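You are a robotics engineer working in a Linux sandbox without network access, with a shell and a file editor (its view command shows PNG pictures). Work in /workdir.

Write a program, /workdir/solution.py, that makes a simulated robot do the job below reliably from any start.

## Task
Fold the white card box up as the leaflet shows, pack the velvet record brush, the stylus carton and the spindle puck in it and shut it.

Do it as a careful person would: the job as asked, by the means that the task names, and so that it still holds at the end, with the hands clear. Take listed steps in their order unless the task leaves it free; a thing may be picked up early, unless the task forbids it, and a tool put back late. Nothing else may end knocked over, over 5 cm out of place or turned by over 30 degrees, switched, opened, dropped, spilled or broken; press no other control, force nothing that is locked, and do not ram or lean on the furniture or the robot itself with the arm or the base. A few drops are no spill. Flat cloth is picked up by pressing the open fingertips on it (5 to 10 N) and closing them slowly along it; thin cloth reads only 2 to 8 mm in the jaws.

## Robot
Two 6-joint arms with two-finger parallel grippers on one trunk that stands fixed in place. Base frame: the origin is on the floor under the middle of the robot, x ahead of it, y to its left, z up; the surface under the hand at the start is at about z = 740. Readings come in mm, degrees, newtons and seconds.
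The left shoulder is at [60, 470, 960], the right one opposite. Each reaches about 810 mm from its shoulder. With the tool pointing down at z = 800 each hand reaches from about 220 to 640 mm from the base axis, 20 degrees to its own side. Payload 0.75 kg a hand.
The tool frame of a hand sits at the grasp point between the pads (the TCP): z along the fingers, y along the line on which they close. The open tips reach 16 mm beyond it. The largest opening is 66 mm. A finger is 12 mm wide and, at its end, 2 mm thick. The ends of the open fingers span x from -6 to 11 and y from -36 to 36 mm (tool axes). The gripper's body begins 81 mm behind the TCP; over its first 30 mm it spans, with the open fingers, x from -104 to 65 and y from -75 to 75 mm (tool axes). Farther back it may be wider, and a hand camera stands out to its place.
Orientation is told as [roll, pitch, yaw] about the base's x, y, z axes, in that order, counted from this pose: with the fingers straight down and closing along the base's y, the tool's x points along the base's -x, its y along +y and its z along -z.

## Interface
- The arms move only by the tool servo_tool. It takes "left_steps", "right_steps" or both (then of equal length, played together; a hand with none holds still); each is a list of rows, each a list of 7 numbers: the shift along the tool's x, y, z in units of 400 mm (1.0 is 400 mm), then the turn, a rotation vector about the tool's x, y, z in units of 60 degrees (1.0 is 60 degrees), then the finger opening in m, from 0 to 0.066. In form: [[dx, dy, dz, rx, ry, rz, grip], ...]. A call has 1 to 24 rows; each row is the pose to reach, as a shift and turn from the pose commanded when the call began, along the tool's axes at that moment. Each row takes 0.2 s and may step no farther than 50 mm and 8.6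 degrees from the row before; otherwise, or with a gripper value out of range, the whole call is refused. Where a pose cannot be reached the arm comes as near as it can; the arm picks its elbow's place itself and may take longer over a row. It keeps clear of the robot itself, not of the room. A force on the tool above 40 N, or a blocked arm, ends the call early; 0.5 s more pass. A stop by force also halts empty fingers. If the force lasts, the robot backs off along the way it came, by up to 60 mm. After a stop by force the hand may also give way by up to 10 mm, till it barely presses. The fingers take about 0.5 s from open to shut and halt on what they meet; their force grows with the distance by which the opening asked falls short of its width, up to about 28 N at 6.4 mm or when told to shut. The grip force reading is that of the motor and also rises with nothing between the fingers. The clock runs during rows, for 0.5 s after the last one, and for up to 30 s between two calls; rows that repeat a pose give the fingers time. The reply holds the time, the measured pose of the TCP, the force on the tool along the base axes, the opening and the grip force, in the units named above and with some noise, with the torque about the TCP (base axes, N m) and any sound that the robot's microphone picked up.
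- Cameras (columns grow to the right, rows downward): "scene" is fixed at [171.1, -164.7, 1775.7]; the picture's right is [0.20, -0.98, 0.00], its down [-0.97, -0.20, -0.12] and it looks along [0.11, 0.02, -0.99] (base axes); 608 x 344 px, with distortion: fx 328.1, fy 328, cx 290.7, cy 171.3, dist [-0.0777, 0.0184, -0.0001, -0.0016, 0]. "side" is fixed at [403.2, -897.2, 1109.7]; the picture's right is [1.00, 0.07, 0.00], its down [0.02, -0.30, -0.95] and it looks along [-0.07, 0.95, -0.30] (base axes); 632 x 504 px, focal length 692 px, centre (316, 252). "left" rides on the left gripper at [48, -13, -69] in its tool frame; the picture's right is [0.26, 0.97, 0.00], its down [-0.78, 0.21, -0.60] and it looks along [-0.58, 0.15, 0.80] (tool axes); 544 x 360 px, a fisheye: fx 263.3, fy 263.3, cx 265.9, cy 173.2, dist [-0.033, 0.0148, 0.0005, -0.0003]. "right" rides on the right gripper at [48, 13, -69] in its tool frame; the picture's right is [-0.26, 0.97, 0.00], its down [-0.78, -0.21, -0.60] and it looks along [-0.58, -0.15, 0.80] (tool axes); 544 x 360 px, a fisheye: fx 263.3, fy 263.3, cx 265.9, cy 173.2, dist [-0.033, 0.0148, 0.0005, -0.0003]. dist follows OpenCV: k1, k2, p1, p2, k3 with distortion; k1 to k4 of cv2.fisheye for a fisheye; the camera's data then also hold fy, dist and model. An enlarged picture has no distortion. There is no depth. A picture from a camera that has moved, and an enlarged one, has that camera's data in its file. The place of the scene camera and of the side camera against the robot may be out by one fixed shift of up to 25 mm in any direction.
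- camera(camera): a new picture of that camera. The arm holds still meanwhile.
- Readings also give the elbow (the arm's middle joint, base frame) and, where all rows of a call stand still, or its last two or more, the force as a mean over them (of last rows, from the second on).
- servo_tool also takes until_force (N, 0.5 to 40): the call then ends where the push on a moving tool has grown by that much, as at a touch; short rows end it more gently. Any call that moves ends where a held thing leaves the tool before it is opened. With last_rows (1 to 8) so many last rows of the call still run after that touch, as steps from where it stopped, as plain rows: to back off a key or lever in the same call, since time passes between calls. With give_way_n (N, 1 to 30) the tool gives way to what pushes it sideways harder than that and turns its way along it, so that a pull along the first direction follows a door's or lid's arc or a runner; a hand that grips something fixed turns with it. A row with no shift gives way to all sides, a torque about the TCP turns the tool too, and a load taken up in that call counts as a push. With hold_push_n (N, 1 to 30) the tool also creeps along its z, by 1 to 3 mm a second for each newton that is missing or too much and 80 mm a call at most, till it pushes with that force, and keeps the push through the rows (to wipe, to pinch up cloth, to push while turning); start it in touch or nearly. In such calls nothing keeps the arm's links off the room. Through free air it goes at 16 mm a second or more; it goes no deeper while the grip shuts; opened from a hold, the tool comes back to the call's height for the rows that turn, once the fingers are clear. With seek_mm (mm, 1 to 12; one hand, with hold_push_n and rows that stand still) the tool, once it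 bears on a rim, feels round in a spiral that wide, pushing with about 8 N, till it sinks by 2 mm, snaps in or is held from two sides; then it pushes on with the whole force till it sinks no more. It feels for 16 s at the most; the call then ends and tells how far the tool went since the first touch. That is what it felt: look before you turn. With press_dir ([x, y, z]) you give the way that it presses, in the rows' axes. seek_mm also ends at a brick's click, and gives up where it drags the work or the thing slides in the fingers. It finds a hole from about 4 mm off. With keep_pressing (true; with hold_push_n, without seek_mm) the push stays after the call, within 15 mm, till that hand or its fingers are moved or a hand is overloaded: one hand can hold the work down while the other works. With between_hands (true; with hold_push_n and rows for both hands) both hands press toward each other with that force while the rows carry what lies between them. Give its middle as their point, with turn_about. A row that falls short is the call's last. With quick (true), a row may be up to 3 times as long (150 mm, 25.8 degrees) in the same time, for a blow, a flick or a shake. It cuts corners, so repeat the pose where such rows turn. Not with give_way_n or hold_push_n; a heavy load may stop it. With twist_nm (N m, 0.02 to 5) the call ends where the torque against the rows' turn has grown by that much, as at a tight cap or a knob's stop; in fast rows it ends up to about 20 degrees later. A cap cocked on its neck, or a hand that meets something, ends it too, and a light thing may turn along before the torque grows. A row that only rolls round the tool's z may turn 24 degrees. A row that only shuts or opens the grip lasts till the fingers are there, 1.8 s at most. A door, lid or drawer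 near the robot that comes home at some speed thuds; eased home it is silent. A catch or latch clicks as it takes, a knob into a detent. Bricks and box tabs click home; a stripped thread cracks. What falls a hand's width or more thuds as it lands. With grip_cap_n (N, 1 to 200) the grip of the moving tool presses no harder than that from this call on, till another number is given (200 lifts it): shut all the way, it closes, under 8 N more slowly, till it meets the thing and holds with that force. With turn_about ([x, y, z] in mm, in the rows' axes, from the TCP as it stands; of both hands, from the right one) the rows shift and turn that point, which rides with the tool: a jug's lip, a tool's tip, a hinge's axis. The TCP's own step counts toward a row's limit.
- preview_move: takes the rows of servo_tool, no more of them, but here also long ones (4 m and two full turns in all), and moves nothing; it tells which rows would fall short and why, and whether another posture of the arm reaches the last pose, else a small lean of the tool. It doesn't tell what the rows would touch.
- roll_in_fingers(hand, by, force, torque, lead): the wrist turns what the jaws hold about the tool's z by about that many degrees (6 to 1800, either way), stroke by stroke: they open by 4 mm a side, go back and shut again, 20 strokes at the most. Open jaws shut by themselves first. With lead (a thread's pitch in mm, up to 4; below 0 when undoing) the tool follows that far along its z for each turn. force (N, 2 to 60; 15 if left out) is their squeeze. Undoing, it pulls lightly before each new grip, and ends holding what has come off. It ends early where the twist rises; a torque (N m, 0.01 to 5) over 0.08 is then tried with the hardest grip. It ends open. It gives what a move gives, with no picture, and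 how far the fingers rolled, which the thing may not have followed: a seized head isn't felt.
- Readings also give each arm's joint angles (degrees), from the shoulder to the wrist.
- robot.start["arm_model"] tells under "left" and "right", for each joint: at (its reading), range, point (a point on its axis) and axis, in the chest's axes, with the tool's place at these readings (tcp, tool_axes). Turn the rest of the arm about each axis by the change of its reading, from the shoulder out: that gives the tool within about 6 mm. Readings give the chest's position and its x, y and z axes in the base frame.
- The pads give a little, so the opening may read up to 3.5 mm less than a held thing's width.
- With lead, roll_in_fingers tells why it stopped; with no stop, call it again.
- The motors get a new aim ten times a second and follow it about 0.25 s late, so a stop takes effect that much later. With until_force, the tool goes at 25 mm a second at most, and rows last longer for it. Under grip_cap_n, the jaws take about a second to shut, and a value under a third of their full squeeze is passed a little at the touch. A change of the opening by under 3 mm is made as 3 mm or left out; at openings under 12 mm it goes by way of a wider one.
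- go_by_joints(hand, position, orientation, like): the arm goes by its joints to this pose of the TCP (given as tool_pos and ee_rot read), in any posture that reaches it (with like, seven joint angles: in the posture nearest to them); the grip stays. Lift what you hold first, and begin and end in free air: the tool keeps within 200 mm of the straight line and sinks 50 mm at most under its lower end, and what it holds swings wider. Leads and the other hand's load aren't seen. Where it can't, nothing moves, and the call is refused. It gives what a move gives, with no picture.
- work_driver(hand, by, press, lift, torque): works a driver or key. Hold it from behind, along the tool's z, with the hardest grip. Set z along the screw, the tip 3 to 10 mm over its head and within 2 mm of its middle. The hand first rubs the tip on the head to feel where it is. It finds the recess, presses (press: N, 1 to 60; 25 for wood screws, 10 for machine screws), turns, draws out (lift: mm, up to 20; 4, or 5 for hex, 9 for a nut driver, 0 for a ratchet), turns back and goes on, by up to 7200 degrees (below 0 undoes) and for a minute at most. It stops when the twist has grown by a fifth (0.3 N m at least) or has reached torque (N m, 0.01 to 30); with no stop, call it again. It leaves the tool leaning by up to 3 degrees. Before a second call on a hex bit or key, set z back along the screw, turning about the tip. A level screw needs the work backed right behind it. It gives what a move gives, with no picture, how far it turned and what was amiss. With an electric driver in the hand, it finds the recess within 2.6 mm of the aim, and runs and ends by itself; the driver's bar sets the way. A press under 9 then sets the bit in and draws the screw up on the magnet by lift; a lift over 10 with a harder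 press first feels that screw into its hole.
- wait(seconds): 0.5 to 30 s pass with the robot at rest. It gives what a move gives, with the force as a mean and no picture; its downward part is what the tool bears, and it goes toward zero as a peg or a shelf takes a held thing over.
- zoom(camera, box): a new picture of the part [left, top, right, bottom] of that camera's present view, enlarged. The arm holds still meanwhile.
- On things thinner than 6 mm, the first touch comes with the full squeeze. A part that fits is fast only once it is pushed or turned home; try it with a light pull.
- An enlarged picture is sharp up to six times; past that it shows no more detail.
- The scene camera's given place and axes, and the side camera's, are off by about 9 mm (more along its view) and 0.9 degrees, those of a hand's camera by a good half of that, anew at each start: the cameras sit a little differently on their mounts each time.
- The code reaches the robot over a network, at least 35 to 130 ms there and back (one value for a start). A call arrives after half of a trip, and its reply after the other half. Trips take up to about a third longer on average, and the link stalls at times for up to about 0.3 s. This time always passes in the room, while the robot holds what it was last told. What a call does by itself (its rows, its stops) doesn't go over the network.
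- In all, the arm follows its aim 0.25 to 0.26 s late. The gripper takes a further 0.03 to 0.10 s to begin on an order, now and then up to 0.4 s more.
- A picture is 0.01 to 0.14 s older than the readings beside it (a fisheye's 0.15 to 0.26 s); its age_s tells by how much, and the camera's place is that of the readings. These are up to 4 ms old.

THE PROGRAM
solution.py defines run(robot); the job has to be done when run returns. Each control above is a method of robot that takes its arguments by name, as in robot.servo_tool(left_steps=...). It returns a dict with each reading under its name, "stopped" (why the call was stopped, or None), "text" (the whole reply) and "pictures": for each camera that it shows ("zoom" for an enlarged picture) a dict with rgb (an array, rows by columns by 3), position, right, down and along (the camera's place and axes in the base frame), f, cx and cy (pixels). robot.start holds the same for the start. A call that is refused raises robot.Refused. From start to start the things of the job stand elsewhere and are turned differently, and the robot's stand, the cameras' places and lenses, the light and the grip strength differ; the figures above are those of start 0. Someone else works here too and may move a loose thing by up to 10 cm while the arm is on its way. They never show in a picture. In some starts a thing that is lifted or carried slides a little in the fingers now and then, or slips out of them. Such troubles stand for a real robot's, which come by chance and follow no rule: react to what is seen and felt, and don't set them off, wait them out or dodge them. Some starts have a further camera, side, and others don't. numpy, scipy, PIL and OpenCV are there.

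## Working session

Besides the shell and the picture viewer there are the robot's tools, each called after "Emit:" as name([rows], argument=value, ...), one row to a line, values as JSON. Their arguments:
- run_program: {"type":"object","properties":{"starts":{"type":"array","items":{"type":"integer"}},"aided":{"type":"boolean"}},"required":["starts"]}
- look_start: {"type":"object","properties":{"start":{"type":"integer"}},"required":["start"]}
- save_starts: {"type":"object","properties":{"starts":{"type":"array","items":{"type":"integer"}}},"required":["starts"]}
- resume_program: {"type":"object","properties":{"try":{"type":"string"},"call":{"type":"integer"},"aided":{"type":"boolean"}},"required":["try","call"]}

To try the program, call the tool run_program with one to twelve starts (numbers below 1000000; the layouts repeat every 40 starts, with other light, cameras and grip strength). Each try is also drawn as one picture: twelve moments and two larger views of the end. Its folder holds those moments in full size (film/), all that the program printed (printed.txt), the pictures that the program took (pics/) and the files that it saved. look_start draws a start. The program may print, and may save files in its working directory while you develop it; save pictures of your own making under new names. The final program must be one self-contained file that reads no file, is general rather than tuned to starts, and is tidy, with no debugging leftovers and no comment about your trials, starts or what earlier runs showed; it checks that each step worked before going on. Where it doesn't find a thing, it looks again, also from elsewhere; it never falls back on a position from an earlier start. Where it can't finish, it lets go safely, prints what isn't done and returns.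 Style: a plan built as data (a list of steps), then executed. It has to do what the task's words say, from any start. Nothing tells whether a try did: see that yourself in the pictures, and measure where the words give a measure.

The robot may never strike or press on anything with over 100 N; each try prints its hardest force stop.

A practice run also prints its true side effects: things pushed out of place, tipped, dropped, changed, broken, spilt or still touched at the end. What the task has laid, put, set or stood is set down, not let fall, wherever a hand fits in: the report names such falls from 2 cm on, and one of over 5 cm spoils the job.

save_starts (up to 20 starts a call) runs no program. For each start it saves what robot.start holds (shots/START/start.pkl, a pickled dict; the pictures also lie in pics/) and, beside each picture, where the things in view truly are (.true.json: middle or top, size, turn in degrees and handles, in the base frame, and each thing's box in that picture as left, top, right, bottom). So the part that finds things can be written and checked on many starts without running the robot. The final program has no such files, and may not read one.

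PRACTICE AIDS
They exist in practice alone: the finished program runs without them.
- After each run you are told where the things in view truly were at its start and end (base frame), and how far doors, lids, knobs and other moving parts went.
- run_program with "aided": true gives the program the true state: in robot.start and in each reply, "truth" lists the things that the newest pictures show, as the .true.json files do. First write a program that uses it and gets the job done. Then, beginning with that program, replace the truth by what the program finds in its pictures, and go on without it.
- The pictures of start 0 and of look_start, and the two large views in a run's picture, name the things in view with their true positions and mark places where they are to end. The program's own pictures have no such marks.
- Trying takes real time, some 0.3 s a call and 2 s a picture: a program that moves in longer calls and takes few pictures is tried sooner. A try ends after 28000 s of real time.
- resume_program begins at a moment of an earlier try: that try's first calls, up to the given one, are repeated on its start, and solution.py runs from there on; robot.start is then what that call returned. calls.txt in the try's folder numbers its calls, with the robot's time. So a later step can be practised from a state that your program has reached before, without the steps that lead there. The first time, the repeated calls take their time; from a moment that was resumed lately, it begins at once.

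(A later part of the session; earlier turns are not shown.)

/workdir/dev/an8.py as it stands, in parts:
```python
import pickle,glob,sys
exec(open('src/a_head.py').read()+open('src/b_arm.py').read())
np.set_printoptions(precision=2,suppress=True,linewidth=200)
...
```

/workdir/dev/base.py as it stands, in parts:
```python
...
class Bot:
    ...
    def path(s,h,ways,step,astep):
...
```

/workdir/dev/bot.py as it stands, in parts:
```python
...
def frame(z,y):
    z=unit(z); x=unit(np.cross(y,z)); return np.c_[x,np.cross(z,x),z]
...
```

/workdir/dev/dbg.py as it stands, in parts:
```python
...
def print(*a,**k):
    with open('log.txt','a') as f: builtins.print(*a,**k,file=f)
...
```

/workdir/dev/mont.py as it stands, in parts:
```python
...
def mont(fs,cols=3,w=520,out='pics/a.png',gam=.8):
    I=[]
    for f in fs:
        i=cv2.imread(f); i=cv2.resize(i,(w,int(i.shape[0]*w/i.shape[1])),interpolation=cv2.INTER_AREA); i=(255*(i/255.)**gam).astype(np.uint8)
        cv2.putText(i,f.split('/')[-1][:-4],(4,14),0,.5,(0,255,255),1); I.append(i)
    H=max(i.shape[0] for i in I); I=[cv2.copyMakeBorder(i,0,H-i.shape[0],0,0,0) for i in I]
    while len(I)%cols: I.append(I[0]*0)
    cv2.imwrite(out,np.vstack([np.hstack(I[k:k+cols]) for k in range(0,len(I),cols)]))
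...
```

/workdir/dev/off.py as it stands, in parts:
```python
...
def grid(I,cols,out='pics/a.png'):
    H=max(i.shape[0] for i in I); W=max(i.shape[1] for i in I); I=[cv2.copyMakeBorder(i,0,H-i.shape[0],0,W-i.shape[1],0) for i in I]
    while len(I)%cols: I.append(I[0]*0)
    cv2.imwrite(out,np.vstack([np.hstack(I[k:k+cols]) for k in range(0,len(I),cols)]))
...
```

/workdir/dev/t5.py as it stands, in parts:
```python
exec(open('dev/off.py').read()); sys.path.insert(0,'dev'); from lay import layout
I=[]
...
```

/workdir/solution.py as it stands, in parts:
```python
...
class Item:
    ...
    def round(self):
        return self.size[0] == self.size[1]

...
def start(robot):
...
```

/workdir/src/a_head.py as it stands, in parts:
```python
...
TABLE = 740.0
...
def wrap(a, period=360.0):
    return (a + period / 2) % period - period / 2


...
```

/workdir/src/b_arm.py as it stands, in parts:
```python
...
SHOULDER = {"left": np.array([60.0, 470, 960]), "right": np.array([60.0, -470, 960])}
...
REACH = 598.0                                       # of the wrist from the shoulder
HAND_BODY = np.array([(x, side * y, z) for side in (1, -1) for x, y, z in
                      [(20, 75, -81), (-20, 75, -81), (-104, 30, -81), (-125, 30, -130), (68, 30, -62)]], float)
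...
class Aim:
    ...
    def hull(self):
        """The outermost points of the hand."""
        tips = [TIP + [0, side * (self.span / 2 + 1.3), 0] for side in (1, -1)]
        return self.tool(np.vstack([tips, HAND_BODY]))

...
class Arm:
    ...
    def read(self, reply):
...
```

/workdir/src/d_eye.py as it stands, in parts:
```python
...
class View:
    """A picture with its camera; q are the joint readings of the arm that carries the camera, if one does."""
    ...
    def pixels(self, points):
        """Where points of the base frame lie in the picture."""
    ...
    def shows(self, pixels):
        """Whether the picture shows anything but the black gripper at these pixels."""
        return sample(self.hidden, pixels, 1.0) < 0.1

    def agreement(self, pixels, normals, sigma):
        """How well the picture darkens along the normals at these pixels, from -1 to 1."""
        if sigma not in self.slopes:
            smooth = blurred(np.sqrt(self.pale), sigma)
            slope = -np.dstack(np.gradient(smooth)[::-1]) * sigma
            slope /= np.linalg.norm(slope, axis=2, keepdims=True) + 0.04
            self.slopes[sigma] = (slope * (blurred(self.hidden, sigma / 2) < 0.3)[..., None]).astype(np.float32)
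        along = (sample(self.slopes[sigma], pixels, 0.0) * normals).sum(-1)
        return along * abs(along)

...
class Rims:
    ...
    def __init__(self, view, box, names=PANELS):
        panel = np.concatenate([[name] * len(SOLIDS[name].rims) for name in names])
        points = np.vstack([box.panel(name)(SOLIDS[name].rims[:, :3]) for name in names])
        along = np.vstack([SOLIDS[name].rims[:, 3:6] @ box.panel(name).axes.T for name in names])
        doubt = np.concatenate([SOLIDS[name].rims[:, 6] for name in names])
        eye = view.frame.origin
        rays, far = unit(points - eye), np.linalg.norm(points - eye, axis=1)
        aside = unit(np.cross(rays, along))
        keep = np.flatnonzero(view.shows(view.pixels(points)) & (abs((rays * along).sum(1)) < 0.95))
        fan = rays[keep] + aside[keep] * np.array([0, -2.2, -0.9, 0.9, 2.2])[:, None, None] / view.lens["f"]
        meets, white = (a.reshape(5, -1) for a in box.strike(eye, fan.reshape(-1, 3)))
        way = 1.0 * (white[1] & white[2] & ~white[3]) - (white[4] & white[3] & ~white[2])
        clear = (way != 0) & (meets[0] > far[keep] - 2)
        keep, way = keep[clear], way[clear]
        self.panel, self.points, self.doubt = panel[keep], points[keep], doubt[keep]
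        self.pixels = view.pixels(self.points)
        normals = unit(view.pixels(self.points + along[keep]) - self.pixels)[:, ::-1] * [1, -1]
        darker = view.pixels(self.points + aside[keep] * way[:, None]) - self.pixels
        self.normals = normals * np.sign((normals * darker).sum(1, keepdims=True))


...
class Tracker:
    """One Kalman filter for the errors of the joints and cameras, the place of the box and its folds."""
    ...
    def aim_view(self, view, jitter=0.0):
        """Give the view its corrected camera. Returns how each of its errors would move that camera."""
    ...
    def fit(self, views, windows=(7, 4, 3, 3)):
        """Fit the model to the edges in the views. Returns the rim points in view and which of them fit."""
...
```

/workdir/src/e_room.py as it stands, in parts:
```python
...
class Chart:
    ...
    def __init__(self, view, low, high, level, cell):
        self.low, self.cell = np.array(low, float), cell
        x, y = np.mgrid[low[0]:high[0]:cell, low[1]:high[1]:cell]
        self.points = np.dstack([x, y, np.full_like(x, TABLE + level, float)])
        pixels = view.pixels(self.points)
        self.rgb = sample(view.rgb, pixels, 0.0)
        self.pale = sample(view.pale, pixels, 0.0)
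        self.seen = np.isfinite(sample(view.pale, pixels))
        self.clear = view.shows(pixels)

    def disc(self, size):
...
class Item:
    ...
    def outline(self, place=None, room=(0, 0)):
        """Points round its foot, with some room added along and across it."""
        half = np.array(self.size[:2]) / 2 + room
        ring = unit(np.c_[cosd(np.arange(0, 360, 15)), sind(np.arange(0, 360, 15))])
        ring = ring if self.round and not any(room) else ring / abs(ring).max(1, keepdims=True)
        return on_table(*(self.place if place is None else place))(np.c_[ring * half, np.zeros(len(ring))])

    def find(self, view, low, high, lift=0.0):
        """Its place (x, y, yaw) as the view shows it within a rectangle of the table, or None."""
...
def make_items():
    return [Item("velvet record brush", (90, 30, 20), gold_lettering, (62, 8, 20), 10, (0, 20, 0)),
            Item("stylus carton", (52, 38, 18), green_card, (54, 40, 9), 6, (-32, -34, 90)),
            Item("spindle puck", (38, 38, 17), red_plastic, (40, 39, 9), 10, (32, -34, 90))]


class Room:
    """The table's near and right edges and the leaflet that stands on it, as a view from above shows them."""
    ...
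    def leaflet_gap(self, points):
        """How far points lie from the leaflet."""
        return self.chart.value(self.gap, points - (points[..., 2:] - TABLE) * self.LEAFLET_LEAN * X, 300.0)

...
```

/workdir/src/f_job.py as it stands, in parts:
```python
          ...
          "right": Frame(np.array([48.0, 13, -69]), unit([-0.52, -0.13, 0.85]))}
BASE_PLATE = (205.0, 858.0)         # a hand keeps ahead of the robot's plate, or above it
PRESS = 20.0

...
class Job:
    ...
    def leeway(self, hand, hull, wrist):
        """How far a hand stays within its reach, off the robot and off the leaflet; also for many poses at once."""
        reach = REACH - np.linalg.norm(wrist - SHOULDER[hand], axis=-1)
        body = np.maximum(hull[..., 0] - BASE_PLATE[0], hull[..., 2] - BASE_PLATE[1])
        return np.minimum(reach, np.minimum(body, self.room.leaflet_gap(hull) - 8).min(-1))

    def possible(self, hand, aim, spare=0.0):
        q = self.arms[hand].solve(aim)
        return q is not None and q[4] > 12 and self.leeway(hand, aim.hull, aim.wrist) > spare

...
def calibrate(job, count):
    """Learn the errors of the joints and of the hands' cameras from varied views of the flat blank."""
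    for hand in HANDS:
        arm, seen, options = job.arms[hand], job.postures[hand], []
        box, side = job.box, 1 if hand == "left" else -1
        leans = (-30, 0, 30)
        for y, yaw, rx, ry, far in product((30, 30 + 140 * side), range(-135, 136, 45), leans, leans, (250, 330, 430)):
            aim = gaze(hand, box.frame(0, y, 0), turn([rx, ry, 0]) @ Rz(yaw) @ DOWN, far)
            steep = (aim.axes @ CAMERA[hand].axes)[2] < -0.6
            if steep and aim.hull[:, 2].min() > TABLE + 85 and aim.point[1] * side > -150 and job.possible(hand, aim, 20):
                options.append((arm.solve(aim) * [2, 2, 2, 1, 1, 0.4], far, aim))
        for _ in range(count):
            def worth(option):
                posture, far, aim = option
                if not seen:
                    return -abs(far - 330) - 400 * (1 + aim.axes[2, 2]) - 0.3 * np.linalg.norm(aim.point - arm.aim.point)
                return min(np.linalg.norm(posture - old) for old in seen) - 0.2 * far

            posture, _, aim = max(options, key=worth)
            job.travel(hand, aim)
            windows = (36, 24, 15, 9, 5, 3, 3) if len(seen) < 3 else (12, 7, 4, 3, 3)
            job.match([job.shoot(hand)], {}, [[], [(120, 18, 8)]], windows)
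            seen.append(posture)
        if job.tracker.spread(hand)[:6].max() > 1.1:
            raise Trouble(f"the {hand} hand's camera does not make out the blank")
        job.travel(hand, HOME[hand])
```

```bash
cd /workdir && cat runs/055_start1/log.txt; echo; cat runs/055_start1/printed.txt | tail -20; grep -v "^ *play\|^#" runs/055_start9/log.txt | cut -c1-220 | head -70
```

```text
  4 travel:1079<go_home:1085 l [329.9 429.8 249.7] e [-0.1 -0.2 -0.3] F [10 -2  4] o66.0/0.0 box=(450,249,741,34,0) brush=(427,-64,750,-132,0) carton=(568,-51,749,-41,0) puck=(405,-223,748,-91,0)
  6 travel:1079<go_home:1085 r [ 330.2 -429.7  250.4] e [0.2 0.3 0.4] F [9 2 4] o66.0/0.0 spool=(396,-690,767,-90,0)
* 7 survey:1133 s ok 401/407 at [452.9 257.6  33.9] d[ 2.9  8.6 -0.1]
  8 travel:1079<calibrate:1162 l [-53.8 148.1 191.3] e [-0.4 -0.1 -1.8] F [1 0 4] o66.0/0.0 
* 9 calibrate:1164 l ok 287/303 at [448.6 255.4  33.6] d[-1.4  6.4 -0.4]
!! left hand out of reach, approached as far as the arm can row 13 (row 13: the arm would meet the robot's body; short by 5.0 mm and 5.0 degrees)
  11 travel:1079<calibrate:1162 l [-140.7  257.4  175.4] e [0. 0. 0.] F [ 8 -1  3] o66.0/0.1 tin=(526,-670,757,-90,0)

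  File "solution.py", line 1252, in run
    job.recover(); survey(job); calibrate(job,6); survey(job)
                                ~~~~~~~~~^^^^^^^
  File "solution.py", line 1162, in calibrate
    job.travel(hand, aim)
    ~~~~~~~~~~^^^^^^^^^^^
  File "solution.py", line 1079, in travel
    return self.arms.fly(hand, arm.line([up], 25, 6) + across + down)
           ~~~~~~~~~~~~~^^^^^^^^^^^^^^^^^^^^^^^^^^^^^^^^^^^^^^^^^^^^^
  File "solution.py", line 428, in fly
    self.play({hand: path}, 2)
    ~~~~~~~~~^^^^^^^^^^^^^^^^^
  File "solution.py", line 1208, in dev_play
    try: _play(s,paths,*a,**k)
         ~~~~~^^^^^^^^^^^^^^^^
  File "solution.py", line 410, in play
    raise Trouble(fault)
<run_path>.Trouble: left hand out of reach, approached as far as the arm can
  4 travel:1079<go_home:1085 l [330.6 429.6 249.1] e [ 0.6 -0.4 -0.9] F [ 8 -2  3] o66.0/0.0 box=(270,11,741,-1,0) brush=(241,-269,750,113,0) carton=(418,-183,749,-77,0) puck=(356,-360,748,-156,0) leaflet=(668,167,873,-8
  5 travel:1079<go_home:1085 r [ 329.5 -429.8  249.3] e [-0.5  0.2 -0.7] F [9 2 3] o66.0/0.0 
* 6 survey:1133 s ok 299/307 at [253.1  -0.7  -0.8] d[-16.9 -11.7   0.2]
  7 travel:1079<calibrate:1162 l [ 69.1 279.  193.4] e [ 2.4 -2.2  0.3] F [-5  2  2] o66.0/0.1 
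* 8 calibrate:1164 l ok 194/263 at [261.9   2.6  -0.2] d[-8.1 -8.4  0.8]
  11 travel:1079<calibrate:1162 l [ 11.4 -60.4 127.4] e [ 0.2 -2.2  1.9] F [-7 15 -2] o66.0/0.2 
* 12 calibrate:1164 l ok 182/187 at [263.    9.   -0.9] d[-7.  -2.   0.1]
  15 travel:1079<calibrate:1162 l [-188.5  335.7  218.7] e [ 0.2  0.4 -0.5] F [-2 -6  1] o66.0/0.0 
* 16 calibrate:1164 l FAIL 165/396 at [263.    9.   -0.9] d[-7.  -2.   0.1]
  19 travel:1079<calibrate:1162 l [ -7.6 -26.1 145.5] e [ 0.3  0.2 -0. ] F [-3 10  1] o66.0/0.1 
* 20 calibrate:1164 l ok 194/231 at [263.5   9.1  -0.9] d[-6.5 -1.9  0.1]
  24 travel:1079<calibrate:1162 l [ 64.5  43.4 133.5] e [ 1.4 -0.3  1.6] F [ 8 -7 -3] o66.0/0.2 
* 25 calibrate:1164 l ok 143/156 at [262.6   9.2  -0.9] d[-7.4 -1.8  0.1]
  29 travel:1079<calibrate:1162 l [-12.4  49.1 150.5] e [-0.7  0.   0.6] F [ 4 -7 -4] o66.0/0.2 
* 30 calibrate:1164 l ok 205/242 at [262.6   9.3  -0.9] d[-7.4 -1.7  0.1]
  32 travel:1079<calibrate:1168 l [ 61.3 421.2 251.4] e [ 0.7 -0.5  1.4] F [ 2 -1 -5] o66.0/0.1 
  34 travel:1079<calibrate:1162 r [  69.7 -217.9  194.5] e [-0.3  1.3  1.4] F [-5 -7 -1] o66.0/0.0 
* 35 calibrate:1164 r ok 197/272 at [266.9  11.3  -0.4] d[-3.1  0.3  0.6]
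  37 travel:1079<calibrate:1162 r [ -3.7  72.9 145.1] e [-0.5 -1.4 -0.4] F [ -2 -18   0] o66.0/0.0 
* 38 calibrate:1164 r ok 96/118 at [268.3  12.5  -0.3] d[-1.7  1.5  0.7]
  41 travel:1079<calibrate:1162 r [-182.4 -293.2  218.8] e [-0.8 -1.  -0.4] F [-2 10 -1] o66.0/0.1 
* 42 calibrate:1164 r FAIL 158/382 at [268.3  12.5  -0.3] d[-1.7  1.5  0.7]
  44 travel:1079<calibrate:1162 r [ 12.6 -25.6 124.3] e [ 0.5  2.6 -1.2] F [ -6 -12   0] o66.0/0.1 
* 45 calibrate:1164 r ok 67/71 at [268.9  13.   -0.3] d[-1.1  2.   0.7]
  47 travel:1079<calibrate:1162 r [  -9.9 -142.6  150.4] e [-0.8  0.4  0.5] F [ 2  9 -4] o66.0/0.0 
* 48 calibrate:1164 r ok 208/271 at [267.9  12.9  -0.5] d[-2.1  1.9  0.5]
  52 travel:1079<calibrate:1162 r [  68.9 -134.2  132.2] e [1.  1.3 0.4] F [-5 -4  1] o66.0/0.0 
* 53 calibrate:1164 r ok 124/144 at [268.   13.2  -0.6] d[-2.   2.2  0.4]
  55 travel:1079<calibrate:1168 r [  65.7 -442.7  249.3] e [-0.8 -0.2 -0.7] F [9 3 1] o66.0/0.0 
* 56 survey:1133 s ok 305/313 at [267.9  13.1  -0.6] d[-2.1  2.1  0.4]
left [-0.41, 0.02, -0.17, -0.01, 1.98, -2.39, 5.61, -2.64, -5.47, -0.52, -0.05, 0.12] [0.17, 0.19, 0.21, 0.09, 0.1, 0.49, 0.6, 0.91, 1.02, 0.14, 0.12, 0.44]
right [-1.12, 0.02, -0.12, 3.32, 1.22, 0.47, -0.74, 1.9, -3.96, 0.43, -0.29, -0.01] [0.15, 0.21, 0.21, 0.11, 0.09, 0.49, 0.63, 0.98, 1.0, 0.15, 0.11, 0.44]
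room 210.0 -498.0
== checkpoint cal call 56 t=194.4
```

```bash
cd /workdir && for s in 11 5; do grep -v "travel" runs/055_start$s/log.txt | cut -c1-200; echo; done; python3 dev/mont.py 055_start9 'pics/*' '' 4 400 2>/dev/null || python3 -c "
import sys; sys.path.insert(0,'dev'); from mont import *
fs=sorted(glob.glob('runs/055_start9/pics/*.png')); fs=[f for f in fs if '/000_' not in f]; print(fs); mont(fs,4,420)"
```

```text
* 7 survey:1133 s ok 362/369 at [423.7 194.1  17.2] d[ 4.7  1.1 -0.8]
* 9 calibrate:1164 l ok 301/319 at [406.6 188.4  18.2] d[-12.4  -4.6   0.2]
* 13 calibrate:1164 l ok 230/267 at [407.3 188.7  17.9] d[-11.7  -4.3  -0.1]
* 17 calibrate:1164 l ok 271/301 at [406.9 190.7  17.5] d[-12.1  -2.3  -0.5]
* 20 calibrate:1164 l ok 212/265 at [406.6 190.9  17.4] d[-12.4  -2.1  -0.6]
* 24 calibrate:1164 l ok 239/240 at [407.  191.3  17.5] d[-12.   -1.7  -0.5]
* 27 calibrate:1164 l ok 372/385 at [407.1 191.7  17.5] d[-11.9  -1.3  -0.5]
* 33 calibrate:1164 r ok 351/362 at [412.5 198.4  18.6] d[-6.5  5.4  0.6]
* 36 calibrate:1164 r ok 332/342 at [415.3 201.8  19.2] d[-3.7  8.8  1.2]
* 39 calibrate:1164 r ok 371/384 at [415.  201.4  19.1] d[-4.   8.4  1.1]
* 42 calibrate:1164 r ok 215/230 at [415.  201.3  19.1] d[-4.   8.3  1.1]
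* 45 calibrate:1164 r ok 298/314 at [415.  201.5  19.1] d[-4.   8.5  1.1]
* 48 calibrate:1164 r ok 143/167 at [415.  201.4  19.1] d[-4.   8.4  1.1]
* 51 survey:1133 s ok 363/369 at [415.  201.3  19.1] d[-4.   8.3  1.1]
left [-1.89, 0.2, -0.22, 0.85, 3.71, -2.06, 3.33, 4.31, -4.74, 0.45, 0.18, 0.05] [0.11, 0.1, 0.11, 0.06, 0.09, 0.45, 0.44, 0.56, 0.51, 0.08, 0.08, 0.44]
right [0.87, -0.06, 0.15, 0.85, -3.09, -0.66, 1.44, 1.35, 1.9, 0.14, -0.48, -0.05] [0.06, 0.17, 0.22, 0.09, 0.11, 0.46, 0.5, 0.52, 0.95, 0.09, 0.08, 0.44]
room 285.0 -399.0
== checkpoint cal call 51 t=167.5

* 6 survey:1133 s ok 309/313 at [408.3  73.9 -20.6] d[3.3 4.9 0.4]
* 8 calibrate:1164 l ok 282/304 at [398.1  68.  -21.2] d[-6.9 -1.  -0.2]
* 11 calibrate:1164 l ok 285/293 at [404.2  64.4 -20.4] d[-0.8 -4.6  0.6]
* 14 calibrate:1164 l ok 241/250 at [404.6  64.  -20.4] d[-0.4 -5.   0.6]
* 17 calibrate:1164 l ok 249/251 at [402.8  67.  -21.3] d[-2.2 -2.  -0.3]
* 20 calibrate:1164 l ok 298/303 at [402.8  67.7 -21.3] d[-2.2 -1.3 -0.3]
* 23 calibrate:1164 l ok 357/363 at [402.3  67.6 -21.3] d[-2.7 -1.4 -0.3]
* 28 calibrate:1164 r ok 331/348 at [407.5  72.  -20.6] d[2.5 3.  0.4]
* 31 calibrate:1164 r ok 247/271 at [408.8  73.3 -20.5] d[3.8 4.3 0.5]
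* 34 calibrate:1164 r ok 209/215 at [407.6  72.3 -20.6] d[2.6 3.3 0.4]
* 38 calibrate:1164 r ok 296/318 at [407.9  72.9 -20.7] d[2.9 3.9 0.3]
* 43 calibrate:1164 r ok 148/158 at [408.   73.  -20.7] d[3.  4.  0.3]
* 45 calibrate:1164 r ok 244/249 at [407.9  73.  -20.7] d[2.9 4.  0.3]
* 48 survey:1133 s ok 310/314 at [407.9  73.  -20.7] d[2.9 4.  0.3]
left [-1.22, -0.15, -0.22, 1.32, 1.19, 1.49, -1.04, 3.07, -3.3, 0.57, -0.33, -0.14] [0.09, 0.14, 0.14, 0.07, 0.07, 0.45, 0.38, 0.51, 0.72, 0.07, 0.08, 0.44]
right [-1.5, -0.52, 0.25, 4.77, -1.07, -0.6, 4.46, 0.3, -7.15, -0.18, -0.12, -0.02] [0.07, 0.14, 0.18, 0.07, 0.09, 0.46, 0.58, 0.59, 0.69, 0.1, 0.09, 0.44]
room 237.0 -450.0
== checkpoint cal call 48 t=148.4

['runs/055_start9/pics/008_scene.png', 'runs/055_start9/pics/011_left.png', 'runs/055_start9/pics/017_left.png', 'runs/055_start9/pics/023_left.png', 'runs/055_start9/pics/029_left.png', 'runs/055_start9/pics/037_left.png', 'runs/055_start9/pics/045_left.png', 'runs/055_start9/pics/052_right.png', 'runs/055_start9/pics/056_right.png', 'runs/055_start9/pics/061_right.png', 'runs/055_start9/pics/065_right.png', 'runs/055_start9/pics/069_right.png', 'runs/055_start9/pics/076_right.png', 'runs/055_start9/pics/080_scene.png']
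```

View /workdir/pics/a.png

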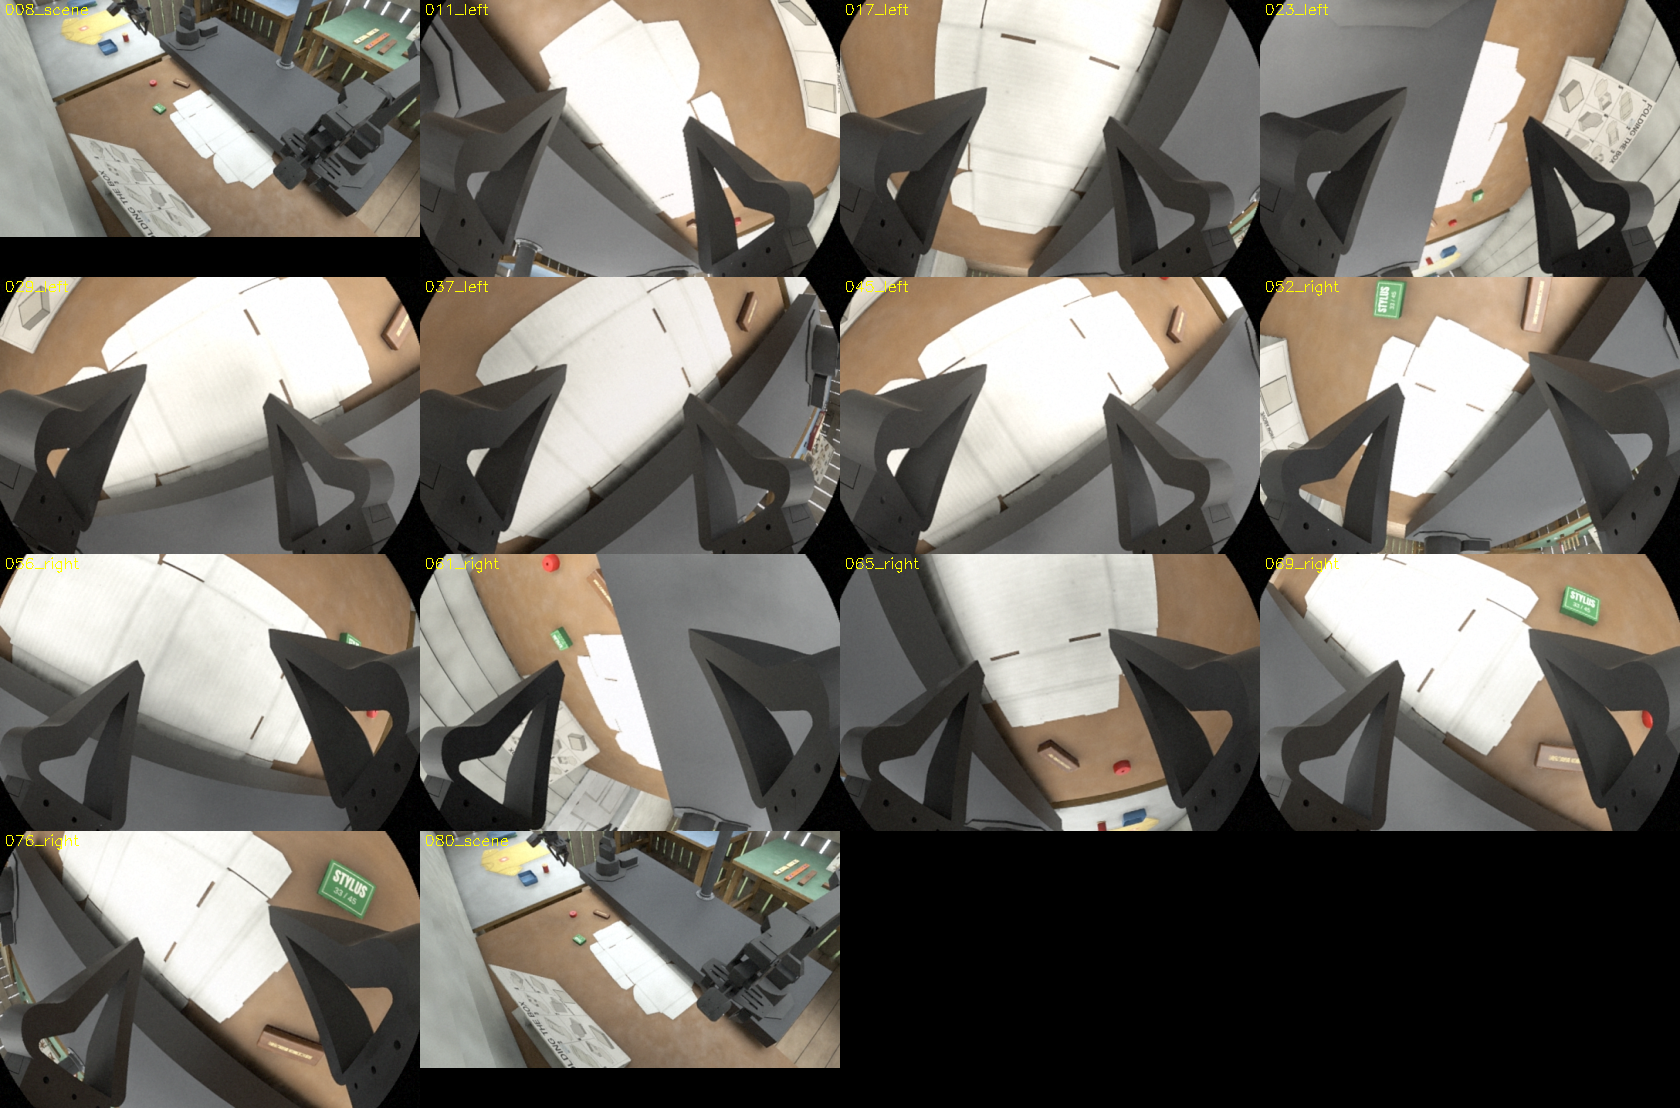

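```bash
cd /workdir && cat dev/e14.py dev/e15.py dev/e16.py; grep -h "stroke(\|fold(" runs/04[3-9]*/solution.py 2>/dev/null | sort | uniq -c | head; ls runs/044*; python3 - <<'E'
import pickle,json,glob,numpy as np
for s in range(20):
    st=pickle.load(open(f'shots/{s}/start.pkl','rb')); T={}
    for f in glob.glob(f'shots/{s}/pics/*.true.json'):
        d=json.load(open(f)); d=d if isinstance(d,list) else d.get('things',d.get('truth'))
        for t in d:
            if 'centre' in t: T[t['name']]=(*np.round(t['centre']).astype(int).tolist(),round(t['yaw']))
    o=f"{s} chest{st['chest position']} "
    for k,v in T.items():
        n=k.split()[-1]
        if n in('box','leaflet'): o+=f' {n}{v}'.replace(', ',',')
        if n in('brush','carton','puck'): o+=f' {n[0]}{(v[0],v[1],v[3])}r{np.hypot(v[0]-60,v[1]+470):.0f}'.replace(', ',',')
    print(o)
E
```

```text
def run(robot):
    A,_=start(robot); box=truebox(A); B=box.frame
    A.swing_to('left',Aim(B(0,330,230),Rz(-90)@DOWN,66))
    A.swing_to('right',Aim(B(0,-150,170),Rz(90)@DOWN,66)); robot.camera(camera='right'); robot.zoom(camera='right',box=[170,30,370,230])
    A.swing_to('right',Aim(B(-90,-130,190),Rz(50)@DOWN,66)); robot.camera(camera='right')
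    A.swing_to('right',Aim(B(-50,-230,260),Ry(20)@DOWN,66)); robot.camera(camera='right')
    robot.camera(camera='left')
def test(A,h,box,name,press,cap,bias,r0=-2.5,roll=28,**k):
    truebox(A,box); H=box.crease(name); a=A[h]; L=PANELS[name].length; P=H.axes@[-bias,0,0]; d=min(66-L-4.5,40); N=[ABBR[name]]
    G=lambda *x,**kk: across(H,*x,**k,**kk); print('--',name,press,cap,bias,r0)
    HP=lambda: dict(hold_push_n=press,press_dir=(forward(h,a.sent).axes.T@-Z).tolist())
    A.move(h,G(-d,7,r0,66),step=20); A.settle(h)
    A.move(h,G(-d,1.5,r0,66),step=3); show(A,h,'touch',H)
    A.stay(h,6,**HP()); show(A,h,'press',H); print(A.reply['text'][-600:] if bias==0 else '')
    A.stay(h,3); show(A,h,'plain',H)
    A.stay(h,6,**HP()); show(A,h,'press',H)
    u,_,z=H.local(a.now(a.aim).point); w=L-u
    A.move(h,G(u,z,r0,66),G(u,z,r0,66),*[G(u,z,r0,w,grip=w-8,push=P)]*4,grip_cap_n=cap,**HP()); show(A,h,'closed',H,N)
    for r in (6,16,roll):
        th,w=stuck(L,0,-u,r0,r); A.move(h,G(u,z,r,w,grip=w-8,push=P),swing=2,**HP()); show(A,h,f'rolled {th:.0f} w {w:.0f}',H,N)
    A.move(h,G(u,z,r,66,push=P),G(u,z,r,66),G(u,z+16,0,66),grip_cap_n=200); show(A,h,'up',H,N); A.anchor(h)
def run(robot):
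    A,_=start(robot); box=truebox(A)
    A.swing_to('left',across(box.crease('right wing'),-8,95,0,66)); A.robot.camera(camera='left')
    test(A,'left',box,'right wing',14,9.5,0)
    A.swing_to('left',across(box.crease('right wing'),-8,95,0,66))
    A.swing_to('left',across(box.crease('flap'),-8,95,0,66)); A.robot.camera(camera='left')
    test(A,'left',box,'flap',18,12,3)
def run(robot):
    A=begin(Counted(robot),{h:np.zeros(6) for h in HANDS}); rng=np.random.default_rng(1); D=[]
    def log():
        D.append({h:dict(q=A[h].q.copy(),sent=A[h].sent.copy(),goal=A[h].goal.copy(),way=A[h].way.copy(),F=A[h].force,T=np.array(A.reply[h+'_torque'])) for h in HANDS})
    for k in range(16):
        aims={}
        for h,s in zip(HANDS,(1,-1)):
            while True:
                p=np.array([rng.uniform(300,470),s*rng.uniform(170,340),rng.uniform(850,930)]); R=turn([*rng.uniform(-28,28,2),0])@Rz(rng.uniform(-80,80))@DOWN
                if k%3==0: p[1]=s*rng.uniform(0,60) if (k//3)%2==(s>0) else s*380
                a=Aim(p,R,66); q=A[h].solve(a)
                if q is not None and q[4]>20 and np.linalg.norm(a.tool(0,0,-200)-SHOULDER[h])<585: break
            aims[h]=a
        A.play({h:A[h].sweep([aims[h]]) for h in HANDS}); log()
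        for d in ([0,0,-20],[0,0,-6],rng.normal(0,4,3),rng.normal(0,10,3)):
            try: A.play({h:A[h].line([A[h].aim.moved(np.array(d,float))],20,6) for h in HANDS}); log()
            except Trouble: pass
    pickle.dump(D,open('data.pkl','wb'))
      1         stroke(A,h,H,'flap',max(TRUTH.get('FL',0),0),roll)
      7         stroke(A,h,H,name,th0,28 if th0<8 else 45,goal if last else None,**k)
      1     fold(A,'left',box,'flap',108); truebox(A,box); checkpoint(A,'flap')
      1     fold(A,'left',box,'left wing',165,flip=-1); checkpoint(A,'wings')
      1     fold(A,'left',box,'right wing',165)
      7 def fold(A,h,box,name,goal,**k):
      7 def stroke(A,h,H,name,th0,roll,goal=None,dmax=40,press=20,v=0,L=None,**k):
calls.txt
cp_wings.pkl
film
film.png
log.txt
pics
printed.txt
solution.pyTraceback (most recent call last):
  File "<stdin>", line 7, in <module>
KeyError: 'yaw'
```

```bash
cd /workdir && tail -12 runs/045*/solution.py | cut -c1-250 | grep -v STATE; echo ---; tail -12 runs/047*/solution.py | cut -c1-250| grep -v STATE; echo ---; tail -9 runs/053*/solution.py | cut -c1-250| grep -v STATE; echo ---;  tail -12 runs/043*/solution.py | cut -c1-250| grep -v STATE; python3 - <<'E'
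import pickle,json,glob,numpy as np
for s in range(20):
    st=pickle.load(open(f'shots/{s}/start.pkl','rb')); T={}
    for f in glob.glob(f'shots/{s}/pics/*.true.json'):
        d=json.load(open(f)); d=d if isinstance(d,list) else d.get('things',d.get('truth'))
        for t in d:
            if 'centre' in t and 'yaw' in t: T[t['name']]=(*np.round(t['centre']).astype(int).tolist(),round(t['yaw']))
    o=f"{s} {'' if abs(np.array(st['chest position'])-[0,0,960]).max()<.6 else st['chest position']}"
    for k,v in sorted(T.items()):
        n=k.split()[-1]
        if n in('box','leaflet'): o+=f' {n[0].upper()}{v}'.replace(', ',',')
        if n in('brush','carton','puck'): o+=f' {n[0]}{(v[0],v[1],v[3])}r{np.hypot(v[0]-60,v[1]+470):.0f}'.replace(', ',',')
    print(o)
E
```

```text
    A.move(h,*[P(b,l,m) for b,l,m in ((80,46,70),(60,35,70),(45,26,70),(40,20,70))],step=15); show(A,h,'back',B,N)
    A.move(h,A[h].aim.moved(B.axes@Y*50+Z*50)); show(A,h,'free',B,N)
def run(robot):
    A,_=start(robot); box=truebox(A); h='left'
    H=box.crease('flap'); A.swing_to(h,across(H,-8,95,0,66))
    for n,roll in enumerate((28,45,33)):
        stroke(A,h,H,'flap',max(TRUTH.get('FL',0),0),roll)
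        truebox(A,box); H=box.crease('flap')
    A.move(h,across(H,-33,15,0,66),across(H,-33,95,0,66)); checkpoint(A,'flap')
    holdR(A,'right',box.frame(0,-5,3),box.frame.axes@Rx(20)@DOWN)
    sweep1(A,box); truebox(A,box); checkpoint(A,'lidup')
---
        A.move('left',P(al),step=4); show(A,'left',f'{al}',B,N)
    A.move(h,A[h].aim.moved(-B.axes@Y*30+Z*40))
    A.move('left',A['left'].aim.moved(Z*4,span=66),step=2); show(A,'left','eased',B,N)
    A.move('left',A['left'].aim.moved(Z*60+B.axes@Y*40),step=5); show(A,'left','free',B,N)
    A.take(A.robot.wait(seconds=10)); show(A,'left','later',B,N)
def run(robot):
    A,_=start(robot); box=truebox(A); h='left'
    holdR(A,'right',box.frame(0,-5,3),box.frame.axes@Rx(20)@DOWN)
    sweep1(A,box); unhold(A,'right'); truebox(A,box); checkpoint(A,'lidup')
    lower_lid(A,box); truebox(A,box); checkpoint(A,'low')
    tuck(A,box); truebox(A,box)
---
        A.move('left',P(al,1,f,1.5),step=4,swing=2); show(A,'left',f'{al}',B,N)
    A.move('left',A['left'].aim.moved(Z*6+B.axes@Y*2,push=(0,0,0)),step=2); show(A,'left','eased',B,N)
    A.move('left',A['left'].aim.moved(Z*60+B.axes@Y*30),step=5); show(A,'left','free',B,N)
    A.take(A.robot.wait(seconds=10)); show(A,'left','later',B,N)
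def run(robot):
    A,_=start(robot); box=truebox(A); h='left'
    lower_lid(A,box); truebox(A,box); checkpoint(A,'low')
    tuck(A,box); truebox(A,box)
---
    A.move(h,*[G(y,z,w,push=B.axes@[0,cosd(s)*3*(s<120),-3*sind(s)]) for y,z,w,s in ((-52,84,56,50),(-46,74,56,65),(-42,64,56,80),(-41,54,56,95),(-42,44,52,110),(-46,33,42,125),(-51,24,34,140))],step=4); show(A,h,'down',B,N)
    A.move(h,G(-56,17,28,-2),G(-62,14,21,-6),step=4); show(A,h,'down',B,N); checkpoint(A,'down')
    A.move(h,G(-83.3,15,17,-6,-1,grip=0),rest=3,grip_cap_n=200); show(A,h,'squeeze',B,N)
    for k in range(3):
        for lean in (6,-6):
            A.move(h,G(-83.3,15,A[h].opening,lean,-1,grip=0),swing=3,rest=2); show(A,h,f'rock {lean}',B,N)
    A.move(h,G(-90,15,30,0,-1),rest=3); show(A,h,'open',B,N)
    A.move(h,A[h].aim.moved(Z*90)); show(A,h,'up',B,N)
def run(robot):
    A,_=start(robot); box=truebox(A)
    roll_over(A,'right',box); checkpoint(A,'rolled'); A.robot.camera(camera='right'); peek(A,'side',box.frame(0,-40,20),300)
0  p(236,-306,-141)r241 c(414,-326,-95)r382 b(555,-328,-96)r515 B(299,-28,741,4)
1  p(405,-223,-91)r424 c(568,-51,-41)r659 b(427,-64,-132)r547 B(450,249,741,34)
2  p(349,-321,-148)r325 c(426,-140,38)r493 b(285,-23,-102)r500 B(474,157,741,-9)
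3  p(343,-191,-122)r397 c(514,-223,130)r517 b(611,-111,70)r658 B(373,128,741,-5)
4  p(348,-243,-25)r367 c(567,-198,-81)r575 b(300,-325,-33)r280 B(373,34,741,-31)
5  p(437,-193,-76)r468 c(493,-256,-10)r483 b(603,-36,124)r695 B(405,69,741,-21)
6  L(660,256,873,-77) p(217,30,154)r524 c(275,-112,50)r418 b(451,-194,78)r479 B(373,138,741,21)
7  p(408,-345,-13)r370 c(337,-185,-73)r397 b(561,-133,-33)r604 B(316,110,741,12)
8  p(465,-150,19)r516 c(437,-241,93)r441 b(423,-366,-64)r378 B(343,69,741,3)
9  p(356,-360,-156)r316 c(418,-183,-77)r459 b(241,-269,113)r270 B(270,11,741,-1)
10  p(389,-318,-33)r362 c(544,-277,14)r521 b(295,-237,29)r331 B(359,-11,741,42)
11  p(327,-74,-29)r478 c(443,-251,-100)r441 b(451,-108,-24)r533 B(419,193,741,18)
12  p(459,-60,5)r572 c(310,-146,-72)r409 b(485,9,16)r640 B(309,153,741,-18)
13  p(468,-55,-162)r582 c(291,-150,78)r395 b(351,-274,14)r351 B(264,130,741,-29)
14  p(391,-295,-156)r374 c(346,-117,26)r454 b(591,-186,-13)r602 B(478,121,741,-16)
15  p(516,-56,7)r616 c(402,-95,-61)r508 b(597,-169,117)r616 B(410,167,741,-19)
16  p(236,-46,121)r459 c(531,-200,46)r543 b(474,-53,-70)r588 B(343,198,741,35)
17  p(228,-286,19)r249 c(272,-148,-107)r386 b(490,-305,158)r461 B(339,106,741,-7)
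18  L(651,180,873,-90) p(260,-153,-174)r375 c(475,-79,-38)r570 b(458,-178,-114)r494 B(325,135,741,30)
19  p(436,-215,-76)r454 c(619,-214,-76)r615 b(336,-278,55)r336 B(303,38,741,-5)
```

```bash
cd /workdir && python3 - <<'E'
import re
def sub(f,a,b):
    s=open(f).read(); assert s.count(a)==1,(f,a,s.count(a)); open(f,'w').write(s.replace(a,b))
sub('src/b_arm.py','''HAND_BODY = np''','''PLATE_FRONT, PLATE_BOTTOM, PLATE_TOP = 180.0, 783.0, 833.0      # the plate that carries the arms
HAND_BODY = np''')
sub('src/d_eye.py','''    def agreement(self''','''    def sees(self, points):
        """Whether points are hidden neither by the gripper nor by the robot's plate."""
        rise = self.frame.origin - points
        passes = [points[..., 0] + rise[..., 0] * np.clip((z - points[..., 2]) / rise[..., 2], 0, 1)
                  for z in (PLATE_BOTTOM, PLATE_TOP)]
        return self.shows(self.pixels(points)) & (np.minimum(*passes) > PLATE_FRONT + 6)

    def agreement(self''')
sub('src/d_eye.py','view.shows(view.pixels(points)) & (abs','view.sees(points) & (abs')
sub('src/e_room.py','''        self.clear = view.shows(pixels)
''','''        self.clear = view.sees(self.points)
''')
sub('src/f_job.py','''BASE_PLATE = (205.0, 858.0)         # a hand keeps ahead of the robot's plate, or above it
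''','')
sub('src/f_job.py','''        body = np.maximum(hull[..., 0] - BASE_PLATE[0], hull[..., 2] - BASE_PLATE[1])
        return np.minimum(reach, np.minimum(body, self.room.leaflet_gap(hull) - 8).min(-1))
''','''        plate = np.maximum(hull[..., 0] - PLATE_FRONT, hull[..., 2] - PLATE_TOP) - 25
        pillar = np.linalg.norm((hull - SHOULDER[hand])[..., :2], axis=-1) - 150
        return np.minimum(reach, np.min([plate, pillar, self.room.leaflet_gap(hull) - 8], axis=0).min(-1))
''')
sub('src/f_job.py','''            if steep and aim.hull[:, 2].min() > TABLE + 85 and aim.point[1] * side > -150 and job.possible(hand, aim, 20):
''','''            free = (aim.hull.min(0) > [PLATE_FRONT + 40, -np.inf, TABLE + 85]).all() and aim.point[1] * side > -150
            if steep and free and job.possible(hand, aim, 20):
''')
E
cat dev/t5.py | head -20
cat > dev/t6.py <<'E'
exec(open('dev/off.py').read())
I=[]
for s in (9,11,5,1):
    R=pickle.load(open(f'runs/055_start{s}/rec.pkl','rb')); T=Tracker(); T.state=R[-1]['state']; tr=R[-1]['truth']
    for r in R:
        for c,l,q in r['views']:
            v=View(c,l,q); T.aim_view(v); o=f"{s} {r['n']} {c}"
            for it in make_items():
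                p=it.find(v,(190,-480),(700,150)); t=tr[it.name.split()[-1]]
                if p is not None: o+=f" {it.name.split()[-1]}{(p-[t[0],t[1],p[2]+wrap(t[3]-p[2],180)]).round().astype(int)}"
            print(o)
    v=View(*[r for r in R if r['views'][0][0]=='scene'][-1]['views'][0]); T.aim_view(v); rm=Room(v,T.box); ch=rm.chart
    im=ch.rgb.astype(np.uint8)[:,:,::-1].copy(); im[abs(rm.gap)<3]=(0,0,255); im[int((rm.near-150)/3)]=(0,255,0); im[:,int((rm.right+600)/3)]=(0,255,0); I.append(cv2.resize(im[::-1,::-1],None,fx=1.6,fy=1.6))
grid(I,2)
E
python3 dev/t6.py
```

```text
exec(open('dev/off.py').read()); sys.path.insert(0,'dev'); from lay import layout
I=[]
for s in range(20):
    S=pickle.load(open(f'shots/{s}/start.pkl','rb')); v=View('scene',S['pictures']['scene']); L=layout(s); b=L['white card box']
    T=Tracker(); T.expect('place',[*b['centre'][:2],b['yaw']],(1,1,.5))
    T.fit([v],(20,12,7,4,3,3)); T.aim_view(v); t=time.time(); room=Room(v,T.box); o=f'{s} near {room.near} right {room.right} '
    im=np.clip(room.chart.rgb[:,:,::-1],0,255).astype(np.uint8).copy(); im=(255*(im/255.)**.7).astype(np.uint8)
    im[abs(room.gap)<3.1]=(0,0,255); im[int((room.near-150)/3)]=(0,255,0); im[:,int((room.right+600)/3)]=(0,255,0)
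    for it in make_items():
        p=it.find(v,(180,room.right),(720,250)); c=L[it.name]
        o+=f"{it.name[:4]} {None if p is None else np.r_[p[:2]-c['centre'][:2],wrap(p[2]-c['yaw'],180)].round()} "
        if p is not None: cv2.polylines(im,[((it.outline(p)[:,:2]-room.chart.low)/3)[:,::-1].astype(np.int32)],True,(255,0,0))
    print(o,round(time.time()-t,1),L.get('box leaflet',{}).get('tilt')); I.append(cv2.resize(im[::-1,::-1],None,fx=.92,fy=.92))
grid(I,5)
9 6 scene carton[-18 -20   2] puck[-18 -22  39]
9 8 left
9 12 left brush[232 348  63]
9 16 left
9 20 left
9 25 left brush[-1  0  0]
9 30 left brush[-1  2  0]
9 35 right carton[0 3 0]
9 38 right
9 42 right brush[ 2 -2  0] puck[  2   1 -24]
9 45 right brush[-2 -1 -1]
9 48 right carton[1 1 1]
9 53 right brush[-2  1  1] carton[0 2 1]
9 56 scene carton[-17 -20  -1] puck[-18 -21  52]
11 7 scene brush[ 6 -2  0] carton[ 5 -4  0] puck[ 4  0 29]
11 9 left
11 13 left
11 17 left
11 20 left brush[ 37 203 -61]
11 24 left
11 27 left brush[-226   16  -58]
11 33 right
11 36 right brush[4 9 1]
11 39 right puck[ 4  6 63]
11 42 right puck[  4   6 -61]
11 45 right puck[ 3  6 29]
11 48 right brush[4 8 2]
11 51 scene brush[ 6 -2  0] carton[ 5 -4  0] puck[ 4  0 29]
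5 6 scene brush[8 6 0] carton[9 1 1] puck[  7   3 -14]
5 8 left brush[6 2 0]
5 11 left
5 14 left
5 17 left brush[45 62 27]
5 20 left
5 23 left brush[6 5 1]
5 28 right carton[7 5 1] puck[ 5  4 76]
5 31 right brush[6 7 1] puck[  1  16 -76]
5 34 right brush[-301 -136  -34] puck[  5   4 -14]
5 38 right brush[1 9 5]
5 43 right brush[5 7 1] carton[ -9   3 -69] puck[ 6  4 31]
5 45 right brush[7 5 0]
5 48 scene brush[8 6 0] carton[9 1 2] puck[  6   2 -14]
1 7 scene brush[6 6 0] carton[ 8  6 -2] puck[  5   2 -89]
1 9 left
```

View /workdir/pics/a.png

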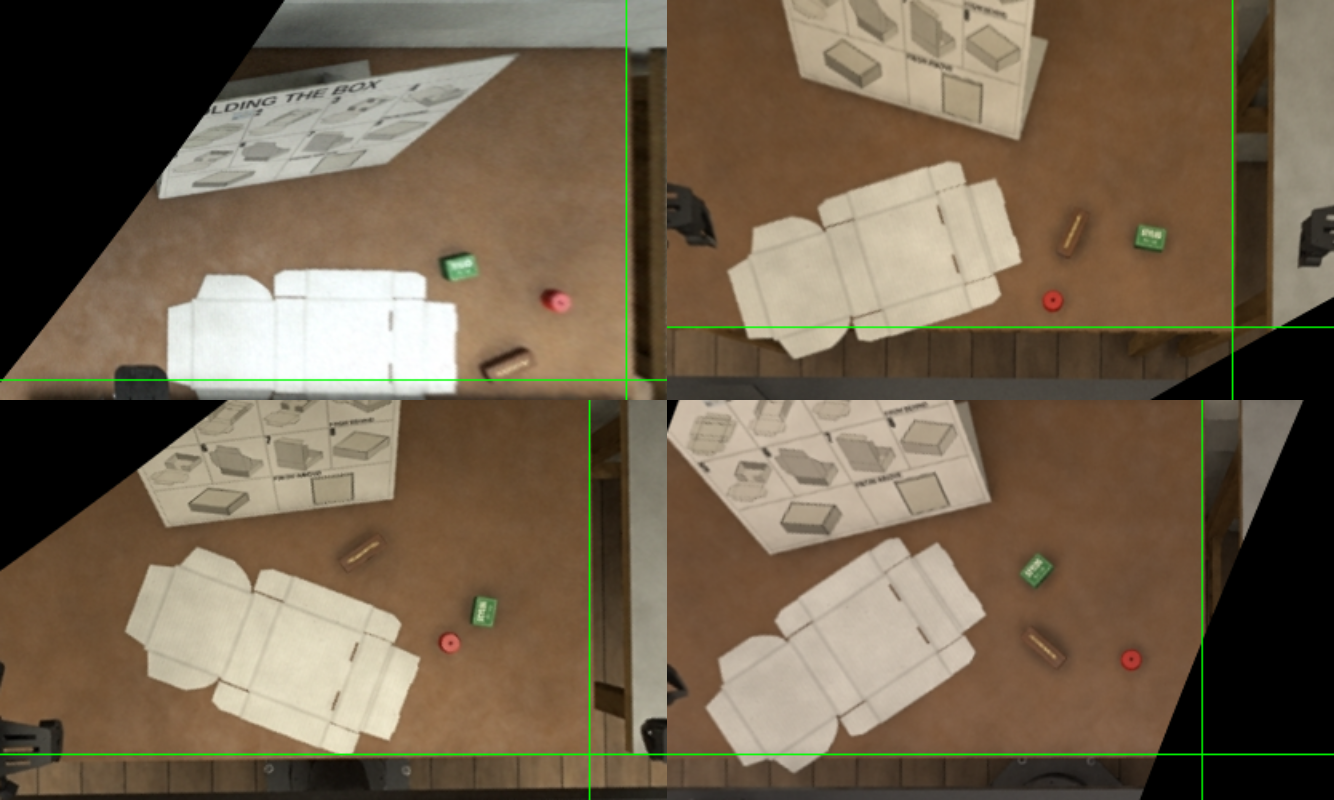

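```bash
cd /workdir && cat > dev/t6.py <<'E'
exec(open('dev/off.py').read())
I=[]
for s,ns in ((9,(12,56,35,38)),(11,(20,27,39)),(5,(17,34,43))):
    R=pickle.load(open(f'runs/055_start{s}/rec.pkl','rb')); T=Tracker(); T.state=R[-1]['state']; T.doubt=R[-1]['doubt']; tr=R[-1]['truth']
    T.fit([View(*R[-1]['views'][0])],(12,7,4,3))
    for r in R:
        if r['n'] not in ns: continue
        v=View(*r['views'][0]); T.aim_view(v); im=v.rgb.astype(np.uint8)[:,:,::-1].copy()
        for it in make_items():
            p=it.find(v,(190,-480),(700,150))
            if p is not None: cv2.polylines(im,[v.pixels(it.outline(p)+Z*it.size[2]).astype(np.int32)],True,(255,0,0))
        I.append(cv2.resize(im,(420,280)))
grid(I,4)
E
python3 dev/t6.py
```

```text
(no output)
```

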